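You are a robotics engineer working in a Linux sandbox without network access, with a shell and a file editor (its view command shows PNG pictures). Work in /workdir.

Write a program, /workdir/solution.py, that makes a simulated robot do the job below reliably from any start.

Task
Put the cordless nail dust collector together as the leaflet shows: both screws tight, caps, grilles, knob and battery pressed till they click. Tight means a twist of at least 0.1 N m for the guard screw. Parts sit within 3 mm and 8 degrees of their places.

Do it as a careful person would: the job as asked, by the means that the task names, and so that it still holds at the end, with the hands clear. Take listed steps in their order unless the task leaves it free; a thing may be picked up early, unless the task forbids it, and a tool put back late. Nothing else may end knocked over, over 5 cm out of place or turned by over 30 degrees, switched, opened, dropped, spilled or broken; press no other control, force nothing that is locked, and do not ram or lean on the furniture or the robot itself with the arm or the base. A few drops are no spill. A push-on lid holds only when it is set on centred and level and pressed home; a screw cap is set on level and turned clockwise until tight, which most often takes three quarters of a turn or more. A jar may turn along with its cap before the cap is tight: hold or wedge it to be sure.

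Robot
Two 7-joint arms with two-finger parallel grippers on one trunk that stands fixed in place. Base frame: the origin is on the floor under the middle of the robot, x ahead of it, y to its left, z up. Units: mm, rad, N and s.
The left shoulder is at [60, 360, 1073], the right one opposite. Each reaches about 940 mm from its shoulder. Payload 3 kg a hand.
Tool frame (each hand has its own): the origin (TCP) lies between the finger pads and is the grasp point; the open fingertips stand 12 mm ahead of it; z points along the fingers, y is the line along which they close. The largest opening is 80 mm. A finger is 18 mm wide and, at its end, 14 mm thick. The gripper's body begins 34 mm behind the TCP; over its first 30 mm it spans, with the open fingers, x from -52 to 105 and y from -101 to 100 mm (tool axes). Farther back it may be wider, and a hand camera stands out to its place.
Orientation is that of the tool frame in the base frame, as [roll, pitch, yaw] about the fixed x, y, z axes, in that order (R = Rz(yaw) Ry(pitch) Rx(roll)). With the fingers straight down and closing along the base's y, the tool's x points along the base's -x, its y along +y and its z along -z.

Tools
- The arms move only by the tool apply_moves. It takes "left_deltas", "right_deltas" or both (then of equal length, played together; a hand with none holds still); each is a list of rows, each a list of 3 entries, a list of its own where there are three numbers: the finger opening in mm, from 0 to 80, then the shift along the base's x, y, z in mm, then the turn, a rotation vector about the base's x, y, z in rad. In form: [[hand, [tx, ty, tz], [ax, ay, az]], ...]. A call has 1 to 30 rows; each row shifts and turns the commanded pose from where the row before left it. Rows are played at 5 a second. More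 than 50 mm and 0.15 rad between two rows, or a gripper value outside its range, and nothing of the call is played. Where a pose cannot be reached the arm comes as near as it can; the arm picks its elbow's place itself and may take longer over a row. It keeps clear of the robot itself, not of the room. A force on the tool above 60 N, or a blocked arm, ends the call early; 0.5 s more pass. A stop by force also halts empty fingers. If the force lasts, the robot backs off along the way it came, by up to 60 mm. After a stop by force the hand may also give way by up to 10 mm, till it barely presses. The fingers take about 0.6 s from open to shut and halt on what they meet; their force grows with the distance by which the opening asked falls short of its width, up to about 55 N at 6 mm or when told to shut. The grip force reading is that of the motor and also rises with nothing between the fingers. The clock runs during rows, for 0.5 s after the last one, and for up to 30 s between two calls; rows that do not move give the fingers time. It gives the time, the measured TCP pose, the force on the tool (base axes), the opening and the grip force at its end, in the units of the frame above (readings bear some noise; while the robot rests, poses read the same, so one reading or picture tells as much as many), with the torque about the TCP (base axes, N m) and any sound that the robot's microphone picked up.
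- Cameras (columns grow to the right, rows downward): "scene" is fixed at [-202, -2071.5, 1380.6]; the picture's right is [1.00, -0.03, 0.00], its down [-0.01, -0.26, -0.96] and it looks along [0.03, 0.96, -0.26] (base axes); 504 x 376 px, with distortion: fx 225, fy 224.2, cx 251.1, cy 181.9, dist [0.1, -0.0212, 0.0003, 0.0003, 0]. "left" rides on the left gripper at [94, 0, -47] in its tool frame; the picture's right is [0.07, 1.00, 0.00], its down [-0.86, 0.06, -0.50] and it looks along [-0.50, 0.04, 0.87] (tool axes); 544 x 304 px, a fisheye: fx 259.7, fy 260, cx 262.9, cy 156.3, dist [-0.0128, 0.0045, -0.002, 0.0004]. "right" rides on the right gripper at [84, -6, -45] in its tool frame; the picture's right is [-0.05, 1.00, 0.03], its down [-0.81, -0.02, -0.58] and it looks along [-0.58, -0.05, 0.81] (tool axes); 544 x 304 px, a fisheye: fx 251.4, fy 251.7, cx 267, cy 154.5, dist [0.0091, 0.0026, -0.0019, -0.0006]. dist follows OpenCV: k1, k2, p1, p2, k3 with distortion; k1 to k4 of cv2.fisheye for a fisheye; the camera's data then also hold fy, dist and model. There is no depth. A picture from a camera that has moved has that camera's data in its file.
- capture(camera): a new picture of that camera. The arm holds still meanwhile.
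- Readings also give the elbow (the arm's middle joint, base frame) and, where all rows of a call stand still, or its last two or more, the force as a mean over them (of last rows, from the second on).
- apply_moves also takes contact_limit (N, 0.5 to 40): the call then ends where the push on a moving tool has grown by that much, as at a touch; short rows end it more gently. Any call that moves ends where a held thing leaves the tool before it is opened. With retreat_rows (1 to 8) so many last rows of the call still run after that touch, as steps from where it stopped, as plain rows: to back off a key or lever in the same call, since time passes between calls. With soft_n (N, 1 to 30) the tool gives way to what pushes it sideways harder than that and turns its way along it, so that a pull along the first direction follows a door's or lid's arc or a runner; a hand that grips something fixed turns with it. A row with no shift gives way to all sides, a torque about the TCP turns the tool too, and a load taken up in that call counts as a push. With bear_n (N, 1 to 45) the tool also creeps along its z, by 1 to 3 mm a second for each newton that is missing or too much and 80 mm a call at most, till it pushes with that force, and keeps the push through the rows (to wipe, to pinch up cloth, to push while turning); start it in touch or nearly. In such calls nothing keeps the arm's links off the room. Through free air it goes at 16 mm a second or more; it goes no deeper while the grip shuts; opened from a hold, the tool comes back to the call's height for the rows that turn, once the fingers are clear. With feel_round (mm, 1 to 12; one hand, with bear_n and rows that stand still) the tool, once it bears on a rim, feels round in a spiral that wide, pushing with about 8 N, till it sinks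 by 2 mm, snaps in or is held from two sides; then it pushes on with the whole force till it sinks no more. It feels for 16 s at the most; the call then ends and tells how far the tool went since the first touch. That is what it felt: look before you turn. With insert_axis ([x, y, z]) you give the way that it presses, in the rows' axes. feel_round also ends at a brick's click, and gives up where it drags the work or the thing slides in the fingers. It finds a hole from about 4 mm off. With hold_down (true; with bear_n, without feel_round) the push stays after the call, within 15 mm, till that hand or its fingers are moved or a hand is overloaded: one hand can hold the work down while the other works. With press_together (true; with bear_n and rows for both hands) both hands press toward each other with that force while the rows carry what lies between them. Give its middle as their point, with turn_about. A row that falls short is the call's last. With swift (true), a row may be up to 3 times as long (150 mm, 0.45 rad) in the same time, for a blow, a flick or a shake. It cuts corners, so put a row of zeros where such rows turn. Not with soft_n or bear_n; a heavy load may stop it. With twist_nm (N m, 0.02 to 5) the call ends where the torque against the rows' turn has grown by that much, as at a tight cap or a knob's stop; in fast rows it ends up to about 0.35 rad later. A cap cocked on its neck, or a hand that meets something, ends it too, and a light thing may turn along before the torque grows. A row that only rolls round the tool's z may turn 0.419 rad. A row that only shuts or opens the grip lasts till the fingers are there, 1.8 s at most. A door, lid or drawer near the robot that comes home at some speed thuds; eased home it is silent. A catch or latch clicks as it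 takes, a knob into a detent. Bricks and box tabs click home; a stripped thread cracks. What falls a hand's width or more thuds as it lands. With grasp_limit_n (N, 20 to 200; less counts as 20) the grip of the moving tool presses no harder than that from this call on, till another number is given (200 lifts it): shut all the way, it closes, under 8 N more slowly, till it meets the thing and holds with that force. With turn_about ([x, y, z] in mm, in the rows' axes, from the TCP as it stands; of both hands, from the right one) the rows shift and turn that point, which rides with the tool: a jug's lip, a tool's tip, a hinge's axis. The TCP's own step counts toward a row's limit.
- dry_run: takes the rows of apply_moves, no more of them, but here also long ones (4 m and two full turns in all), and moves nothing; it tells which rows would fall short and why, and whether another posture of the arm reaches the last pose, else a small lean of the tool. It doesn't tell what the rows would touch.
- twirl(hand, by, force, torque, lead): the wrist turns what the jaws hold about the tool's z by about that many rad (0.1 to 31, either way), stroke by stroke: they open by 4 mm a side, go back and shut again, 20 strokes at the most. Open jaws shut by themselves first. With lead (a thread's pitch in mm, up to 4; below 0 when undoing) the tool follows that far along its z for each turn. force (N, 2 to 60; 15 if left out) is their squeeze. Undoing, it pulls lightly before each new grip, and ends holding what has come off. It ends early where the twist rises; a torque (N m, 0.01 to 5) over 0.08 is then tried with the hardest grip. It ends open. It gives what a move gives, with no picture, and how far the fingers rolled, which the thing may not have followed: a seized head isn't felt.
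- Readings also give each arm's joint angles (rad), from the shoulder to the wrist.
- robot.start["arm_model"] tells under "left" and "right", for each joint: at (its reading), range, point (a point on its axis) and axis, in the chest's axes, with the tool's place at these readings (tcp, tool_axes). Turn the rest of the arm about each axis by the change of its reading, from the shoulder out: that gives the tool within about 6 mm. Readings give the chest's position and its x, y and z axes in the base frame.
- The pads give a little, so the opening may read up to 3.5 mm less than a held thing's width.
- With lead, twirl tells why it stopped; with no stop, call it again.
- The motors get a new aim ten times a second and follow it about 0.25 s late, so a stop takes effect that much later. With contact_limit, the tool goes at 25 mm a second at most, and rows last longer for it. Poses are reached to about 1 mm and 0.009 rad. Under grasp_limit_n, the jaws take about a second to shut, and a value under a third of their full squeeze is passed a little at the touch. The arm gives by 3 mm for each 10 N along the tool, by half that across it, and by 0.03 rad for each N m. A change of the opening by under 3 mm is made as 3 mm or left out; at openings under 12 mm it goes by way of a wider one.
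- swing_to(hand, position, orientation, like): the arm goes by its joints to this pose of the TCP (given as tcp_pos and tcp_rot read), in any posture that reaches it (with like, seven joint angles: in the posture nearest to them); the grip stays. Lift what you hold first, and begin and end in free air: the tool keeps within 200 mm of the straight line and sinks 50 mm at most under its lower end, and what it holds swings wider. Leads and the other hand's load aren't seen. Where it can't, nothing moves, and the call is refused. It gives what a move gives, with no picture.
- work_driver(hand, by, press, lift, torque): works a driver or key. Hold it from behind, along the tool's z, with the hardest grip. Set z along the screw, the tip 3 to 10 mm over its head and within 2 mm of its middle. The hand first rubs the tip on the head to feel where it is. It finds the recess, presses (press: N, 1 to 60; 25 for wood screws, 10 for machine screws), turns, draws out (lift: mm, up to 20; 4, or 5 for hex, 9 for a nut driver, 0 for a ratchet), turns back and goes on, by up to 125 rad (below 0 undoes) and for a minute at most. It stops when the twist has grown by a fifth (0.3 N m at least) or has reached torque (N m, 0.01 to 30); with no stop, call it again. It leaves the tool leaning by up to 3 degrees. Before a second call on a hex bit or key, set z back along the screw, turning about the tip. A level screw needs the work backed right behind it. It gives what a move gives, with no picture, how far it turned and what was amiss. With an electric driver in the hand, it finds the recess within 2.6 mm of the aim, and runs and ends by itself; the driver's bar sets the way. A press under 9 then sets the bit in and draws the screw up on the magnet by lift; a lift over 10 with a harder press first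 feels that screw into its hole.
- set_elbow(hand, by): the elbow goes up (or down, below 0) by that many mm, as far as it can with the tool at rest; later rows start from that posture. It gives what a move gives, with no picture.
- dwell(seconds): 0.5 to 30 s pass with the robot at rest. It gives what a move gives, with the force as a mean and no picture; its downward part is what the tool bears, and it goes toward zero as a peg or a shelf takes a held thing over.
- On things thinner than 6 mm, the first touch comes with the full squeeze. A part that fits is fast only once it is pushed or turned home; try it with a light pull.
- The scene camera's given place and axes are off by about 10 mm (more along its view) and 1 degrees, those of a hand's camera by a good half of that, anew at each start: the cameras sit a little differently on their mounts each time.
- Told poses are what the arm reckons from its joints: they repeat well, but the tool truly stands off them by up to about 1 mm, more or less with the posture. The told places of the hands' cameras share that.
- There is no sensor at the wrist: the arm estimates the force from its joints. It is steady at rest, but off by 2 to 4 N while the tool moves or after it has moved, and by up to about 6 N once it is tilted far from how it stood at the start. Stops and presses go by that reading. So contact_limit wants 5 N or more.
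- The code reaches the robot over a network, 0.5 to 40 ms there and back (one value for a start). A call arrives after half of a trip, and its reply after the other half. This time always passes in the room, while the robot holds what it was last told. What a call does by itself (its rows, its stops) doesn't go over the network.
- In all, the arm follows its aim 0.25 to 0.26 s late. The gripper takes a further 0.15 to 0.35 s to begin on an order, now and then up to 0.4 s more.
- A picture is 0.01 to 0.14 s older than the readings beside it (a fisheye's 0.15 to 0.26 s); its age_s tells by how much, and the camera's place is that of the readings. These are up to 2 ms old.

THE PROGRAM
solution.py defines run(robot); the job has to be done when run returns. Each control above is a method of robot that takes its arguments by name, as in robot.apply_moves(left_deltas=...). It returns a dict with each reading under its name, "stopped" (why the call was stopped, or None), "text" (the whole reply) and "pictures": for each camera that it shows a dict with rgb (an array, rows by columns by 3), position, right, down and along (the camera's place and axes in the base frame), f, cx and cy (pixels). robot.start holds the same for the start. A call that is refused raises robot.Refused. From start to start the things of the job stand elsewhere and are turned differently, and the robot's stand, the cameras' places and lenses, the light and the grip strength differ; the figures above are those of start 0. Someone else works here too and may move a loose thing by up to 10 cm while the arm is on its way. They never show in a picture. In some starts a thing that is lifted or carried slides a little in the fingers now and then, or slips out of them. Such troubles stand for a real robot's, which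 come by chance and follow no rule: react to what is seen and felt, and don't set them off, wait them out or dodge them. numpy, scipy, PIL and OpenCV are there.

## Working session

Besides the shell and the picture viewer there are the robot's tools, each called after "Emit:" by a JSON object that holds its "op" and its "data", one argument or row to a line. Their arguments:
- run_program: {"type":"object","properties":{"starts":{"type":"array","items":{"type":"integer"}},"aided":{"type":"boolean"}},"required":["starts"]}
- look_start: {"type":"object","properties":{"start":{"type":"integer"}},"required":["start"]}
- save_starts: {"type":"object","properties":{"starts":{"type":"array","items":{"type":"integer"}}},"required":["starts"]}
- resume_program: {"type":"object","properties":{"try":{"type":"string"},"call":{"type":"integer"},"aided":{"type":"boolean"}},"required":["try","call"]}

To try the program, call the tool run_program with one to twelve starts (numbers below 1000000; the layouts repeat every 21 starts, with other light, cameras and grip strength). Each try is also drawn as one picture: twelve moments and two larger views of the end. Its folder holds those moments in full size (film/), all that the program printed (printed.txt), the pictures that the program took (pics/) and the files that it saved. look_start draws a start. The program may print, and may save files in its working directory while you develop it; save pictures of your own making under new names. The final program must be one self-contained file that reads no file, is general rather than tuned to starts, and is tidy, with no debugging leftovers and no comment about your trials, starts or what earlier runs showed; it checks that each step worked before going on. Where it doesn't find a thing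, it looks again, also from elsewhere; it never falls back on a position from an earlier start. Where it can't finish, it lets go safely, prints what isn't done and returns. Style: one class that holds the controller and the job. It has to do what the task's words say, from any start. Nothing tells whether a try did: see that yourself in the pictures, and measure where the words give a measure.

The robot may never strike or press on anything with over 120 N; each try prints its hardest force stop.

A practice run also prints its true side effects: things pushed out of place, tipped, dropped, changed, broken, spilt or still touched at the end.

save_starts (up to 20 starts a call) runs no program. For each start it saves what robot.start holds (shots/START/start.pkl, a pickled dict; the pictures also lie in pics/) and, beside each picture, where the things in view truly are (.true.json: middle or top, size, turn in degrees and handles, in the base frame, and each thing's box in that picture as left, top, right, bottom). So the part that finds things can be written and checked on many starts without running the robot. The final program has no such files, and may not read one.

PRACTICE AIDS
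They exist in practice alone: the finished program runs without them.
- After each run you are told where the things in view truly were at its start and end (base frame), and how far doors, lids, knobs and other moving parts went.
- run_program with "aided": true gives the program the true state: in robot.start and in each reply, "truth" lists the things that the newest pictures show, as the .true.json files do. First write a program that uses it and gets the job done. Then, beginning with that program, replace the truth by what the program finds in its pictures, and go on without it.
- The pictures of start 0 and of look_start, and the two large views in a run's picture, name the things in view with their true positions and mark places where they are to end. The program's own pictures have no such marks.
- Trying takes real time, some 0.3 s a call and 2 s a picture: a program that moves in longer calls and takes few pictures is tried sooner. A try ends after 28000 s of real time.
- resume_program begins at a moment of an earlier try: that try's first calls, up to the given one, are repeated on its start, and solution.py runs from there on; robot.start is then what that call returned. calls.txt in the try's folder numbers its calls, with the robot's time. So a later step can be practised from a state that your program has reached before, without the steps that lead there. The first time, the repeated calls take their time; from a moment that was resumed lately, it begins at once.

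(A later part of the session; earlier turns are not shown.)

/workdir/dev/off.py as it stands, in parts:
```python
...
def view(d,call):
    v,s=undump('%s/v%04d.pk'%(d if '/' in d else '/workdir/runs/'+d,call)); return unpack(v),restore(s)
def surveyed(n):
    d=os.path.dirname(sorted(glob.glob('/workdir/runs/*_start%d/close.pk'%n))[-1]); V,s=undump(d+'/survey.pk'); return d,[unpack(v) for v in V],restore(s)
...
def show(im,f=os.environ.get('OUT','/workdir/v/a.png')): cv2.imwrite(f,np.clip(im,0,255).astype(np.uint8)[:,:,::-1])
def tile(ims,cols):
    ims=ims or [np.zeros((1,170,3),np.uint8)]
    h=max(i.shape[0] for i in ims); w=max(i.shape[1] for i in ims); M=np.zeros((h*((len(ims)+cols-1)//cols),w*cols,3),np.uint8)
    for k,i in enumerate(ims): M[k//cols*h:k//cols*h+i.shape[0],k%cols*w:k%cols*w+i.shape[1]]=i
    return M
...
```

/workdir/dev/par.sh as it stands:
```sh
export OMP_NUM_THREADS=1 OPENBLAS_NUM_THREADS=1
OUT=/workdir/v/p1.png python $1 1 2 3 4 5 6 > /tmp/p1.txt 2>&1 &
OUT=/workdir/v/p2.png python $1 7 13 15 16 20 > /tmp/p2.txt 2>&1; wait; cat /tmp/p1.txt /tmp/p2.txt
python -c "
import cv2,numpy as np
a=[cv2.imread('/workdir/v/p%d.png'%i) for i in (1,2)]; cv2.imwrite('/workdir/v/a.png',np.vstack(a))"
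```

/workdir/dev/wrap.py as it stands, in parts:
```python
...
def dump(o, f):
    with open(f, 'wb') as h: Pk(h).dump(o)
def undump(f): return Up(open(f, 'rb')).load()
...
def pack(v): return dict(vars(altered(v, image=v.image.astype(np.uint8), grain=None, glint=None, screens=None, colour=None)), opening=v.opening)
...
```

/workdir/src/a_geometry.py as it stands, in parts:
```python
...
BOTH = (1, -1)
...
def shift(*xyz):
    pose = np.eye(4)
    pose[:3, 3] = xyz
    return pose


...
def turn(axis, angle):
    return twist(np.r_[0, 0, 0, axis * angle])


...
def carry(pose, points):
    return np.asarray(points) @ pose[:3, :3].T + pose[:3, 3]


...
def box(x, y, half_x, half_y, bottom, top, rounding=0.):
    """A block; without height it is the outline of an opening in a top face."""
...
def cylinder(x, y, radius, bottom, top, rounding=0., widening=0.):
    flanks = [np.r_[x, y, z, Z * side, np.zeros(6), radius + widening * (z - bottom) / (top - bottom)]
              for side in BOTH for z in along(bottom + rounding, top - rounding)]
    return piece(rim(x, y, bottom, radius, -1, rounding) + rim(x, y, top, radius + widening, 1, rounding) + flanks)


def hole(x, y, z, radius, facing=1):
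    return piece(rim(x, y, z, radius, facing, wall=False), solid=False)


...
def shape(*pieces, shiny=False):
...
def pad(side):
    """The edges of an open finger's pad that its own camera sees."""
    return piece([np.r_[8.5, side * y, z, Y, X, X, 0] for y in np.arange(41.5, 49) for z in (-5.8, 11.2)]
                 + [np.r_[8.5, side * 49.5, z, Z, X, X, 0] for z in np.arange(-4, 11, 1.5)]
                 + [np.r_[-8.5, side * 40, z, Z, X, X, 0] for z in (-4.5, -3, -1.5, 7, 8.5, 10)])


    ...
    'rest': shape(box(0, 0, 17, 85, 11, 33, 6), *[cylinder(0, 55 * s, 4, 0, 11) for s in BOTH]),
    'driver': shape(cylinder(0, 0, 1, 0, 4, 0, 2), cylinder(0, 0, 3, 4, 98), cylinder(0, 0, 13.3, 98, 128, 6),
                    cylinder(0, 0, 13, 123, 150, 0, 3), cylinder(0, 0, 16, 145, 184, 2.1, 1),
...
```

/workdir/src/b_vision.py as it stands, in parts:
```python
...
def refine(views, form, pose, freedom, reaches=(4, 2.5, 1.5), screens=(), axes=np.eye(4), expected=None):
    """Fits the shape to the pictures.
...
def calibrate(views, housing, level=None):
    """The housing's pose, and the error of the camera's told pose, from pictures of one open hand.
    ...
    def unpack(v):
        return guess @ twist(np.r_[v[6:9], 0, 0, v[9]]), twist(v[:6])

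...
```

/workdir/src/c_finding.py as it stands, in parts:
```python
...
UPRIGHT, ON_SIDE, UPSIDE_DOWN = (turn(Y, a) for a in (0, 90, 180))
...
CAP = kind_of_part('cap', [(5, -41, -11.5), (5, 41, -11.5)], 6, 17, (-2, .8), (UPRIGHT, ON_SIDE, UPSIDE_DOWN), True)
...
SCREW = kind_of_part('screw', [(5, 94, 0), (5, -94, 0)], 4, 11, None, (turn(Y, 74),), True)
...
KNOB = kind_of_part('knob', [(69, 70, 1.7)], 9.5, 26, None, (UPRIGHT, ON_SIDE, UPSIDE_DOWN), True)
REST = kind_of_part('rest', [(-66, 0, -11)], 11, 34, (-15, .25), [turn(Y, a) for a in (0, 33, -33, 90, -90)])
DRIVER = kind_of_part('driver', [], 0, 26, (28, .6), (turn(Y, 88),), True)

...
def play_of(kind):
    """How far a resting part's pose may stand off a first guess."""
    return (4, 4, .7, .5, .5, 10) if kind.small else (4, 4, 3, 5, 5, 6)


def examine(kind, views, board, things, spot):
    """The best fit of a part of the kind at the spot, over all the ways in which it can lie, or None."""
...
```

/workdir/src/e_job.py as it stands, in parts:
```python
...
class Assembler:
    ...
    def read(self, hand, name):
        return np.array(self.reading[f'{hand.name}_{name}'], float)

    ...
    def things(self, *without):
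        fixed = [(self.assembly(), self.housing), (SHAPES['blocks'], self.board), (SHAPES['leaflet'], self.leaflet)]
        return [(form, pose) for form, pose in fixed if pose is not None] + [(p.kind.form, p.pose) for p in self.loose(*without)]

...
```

View /workdir/v/a.png

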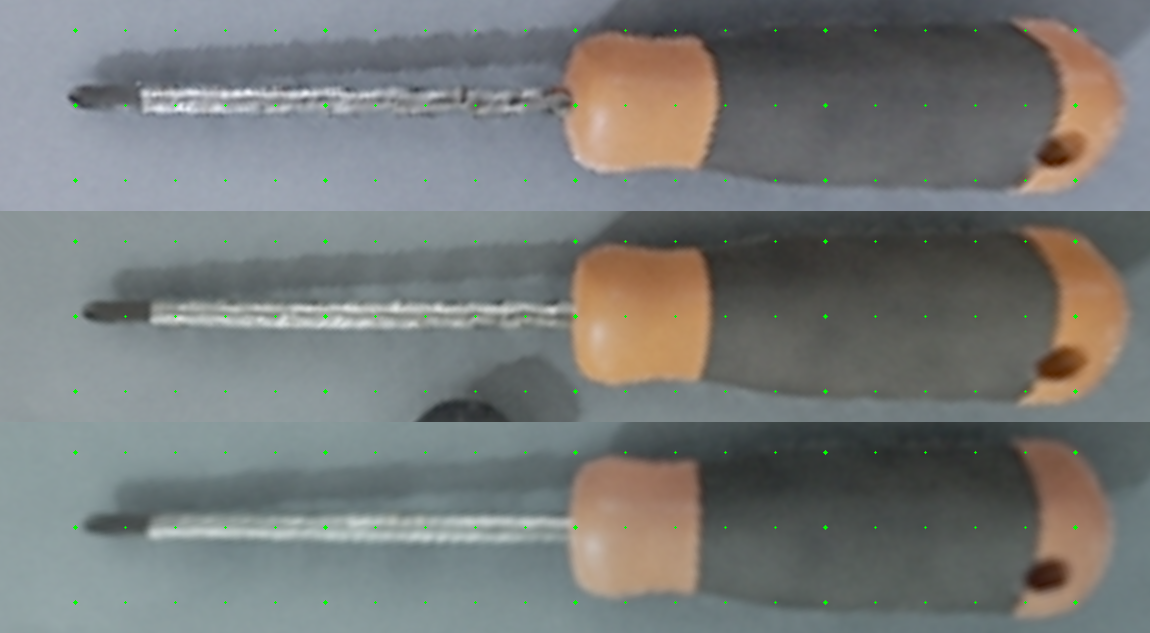

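```bash
cd /workdir && python3 - <<'E'
p='src/a_geometry.py'; s=open(p).read()
i,j=s.index("    'driver': shape("),s.index("}\n",s.index("    'driver': shape("))
s=s[:i]+'''    'driver': shape(cylinder(0, 0, .8, 0, 4, 0, 1.5), cylinder(0, 0, 2.3, 4, 13.5), cylinder(0, 0, 2.6, 13.5, 98),
                    cylinder(0, 0, 13.4, 98, 126, 6), cylinder(0, 0, 12.8, 120, 146, 0, 2.9),
                    cylinder(0, 0, 15.6, 142, 186, 2.1, 1.2), cylinder(0, 0, 17, 170, 204, 16)),
'''+s[j:]
s=s.replace("for z in (-5.8, 11.2)]","for z in (-7.2, 9.8)]").replace("np.arange(-4, 11, 1.5)]","np.arange(-5.5, 9.5, 1.5)]").replace("(-4.5, -3, -1.5, 7, 8.5, 10)","(-6, -4.5, -3, 5.5, 7, 8.5)")
open(p,'w').write(s)
p='src/c_finding.py'; s=open(p).read()
s=s.replace("(turn(Y, 88),)","(ON_SIDE,)"); open(p,'w').write(s)
E
cat > dev/t21.py <<'E'
exec(open('/workdir/dev/off.py').read())
for n in map(int,sys.argv[1:]):
    if n in (4,15): continue
    d,V,a=surveyed(n); out=[]; C={}
    for h in a.hands:
        own=[v for v in V if v.hand==h.name]; H=shift(*-h.offset)@a.housing
        p,c=calibrate(own,H); out.append((p-H)[:3,3]); p,c=calibrate(own,H,H[2,3]); C[h.name]=(shift(*(H-p)[:3,3]),c)
    R=[];Z_=[]
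    for kind,t,calls in undump(d+'/close.pk'):
        vs=[view(d,c)[0] for c in calls]
        for v in vs: v.camera=C[v.hand][0]@v.told@C[v.hand][1]
        f=examine(kind,vs,a.board,a.things(),np.array(t['centre'])); R.append((n,kind,t,[pack(v) for v in vs],f.pose,a.board))
        if kind is not SCREW: Z_.append(carry(f.pose,kind.form.middle)[2]-t['centre'][2])
    dump(R,'/tmp/close%d.pk'%n); print(n,*out,np.array(Z_).round(1))
show(tile([],1))
E
bash dev/par.sh dev/t21.py
cat > dev/t22.py <<'E'
exec(open('/workdir/dev/off.py').read())
R=[r for f in glob.glob('/tmp/close*.pk') for r in undump(f)]
def run_(kind,make,p,step,free):
    I=[([unpack(v) for v in r[3]],r[4],r[2]) for r in R if r[1] is kind][:10]; p=np.array(p,float)
    def sc(p):
        f=make(*p); F=[refine(vs,f,pose,free,(2.5,1.5)) for vs,pose,t in I]; return np.mean([x.share for x in F]),np.median([(carry(x.pose,f.middle)-i[2]['centre'])[2] for x,i in zip(F,I)])
    best=sc(p); print(kind.name,p,best,end=' -> ')
    for it in range(3):
        for k in range(len(p)):
            for s in BOTH:
                q=p.copy(); q[k]+=s*step[k]; r=sc(q)
                if r[0]>best[0]+.001: best,p=r,q; break
    print(p,best)
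run_(CAP,lambda r,h,o:shape(cylinder(0,0,r,0,h,o),hole(0,0,0,3.2,-1)),[8.5,10,1],[.15,.3,.4],play_of(CAP))
run_(KNOB,lambda r,h,o:shape(cylinder(0,0,r,0,h,o)),[13,16,1],[.15,.3,.4],play_of(CAP))
run_(REST,lambda x,y,b,t,o:shape(box(0,0,x,y,b,t,o),*[cylinder(0,55*s,4,0,11) for s in BOTH]),[17,85,11,33,6],[.3,.5,.7,.7,1],play_of(REST))
E
python3 dev/t22.py | sed 's/np.float64//g; s/\(\.[0-9][0-9][0-9]\)[0-9]*/\1/g'
```

```text
1 [ 0.04 -0.03 -0.53] [-0.04  0.14 -0.11] [-0.4 -1.9 -0.7  0.4  1.  -0. ]
2 [-0.19 -0.1  -0.71] [ 0.13  0.18 -0.22] [-0.8 -2.  -1.  -1.   1.8 -0.7]
3 [-0.1  -0.26 -0.53] [ 0.02  0.22 -0.26] [-1.1 -0.4 -0.5  0.1  0.1 -0. ]
5 [-0.01 -0.13  0.18] [ 0.02  0.25 -0.36] [ 0.2  1.4  0.1 -0.3 -0.5  0.2]
6 [-0.06 -0.19 -0.89] [-0.04  0.34 -0.2 ] [-0.9 -0.7  0.   1.5 -1.1 -0.4]
7 [ 0.05 -0.09 -0.62] [-0.05  0.11  0.62] [-1.7 -0.5 -0.3  0.5  1.  -0.2]
13 [-0.08 -0.16  1.19] [-0.01  0.18  0.09] [ 0.1  0.5  0.2 -0.7 -0.5  0.3]
16 [ 0.   -0.18 -0.38] [0.03 0.18 0.02] [-1.3  0.7 -1.1  0.4  0.2  0. ]
20 [-0.02 -0.19  0.  ] [-0.03  0.16  0.07] [-0.7 -2.8 -0.8 -1.6  0.1 -0.3]
cap [ 8.5 10.   1. ] ((0.834), (-0.395)) -> [8.35 9.7  0.6 ] ((0.845), (-0.429))
knob [13. 16.  1.] ((0.661), (-0.459)) -> [13.  16.3  1.4] ((0.682), (-0.473))
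rest [17. 85. 11. 33.  6.] ((0.908), (-1.437)) -> [17.  85.  11.7 33.   6. ] ((0.916), (-1.330))
```

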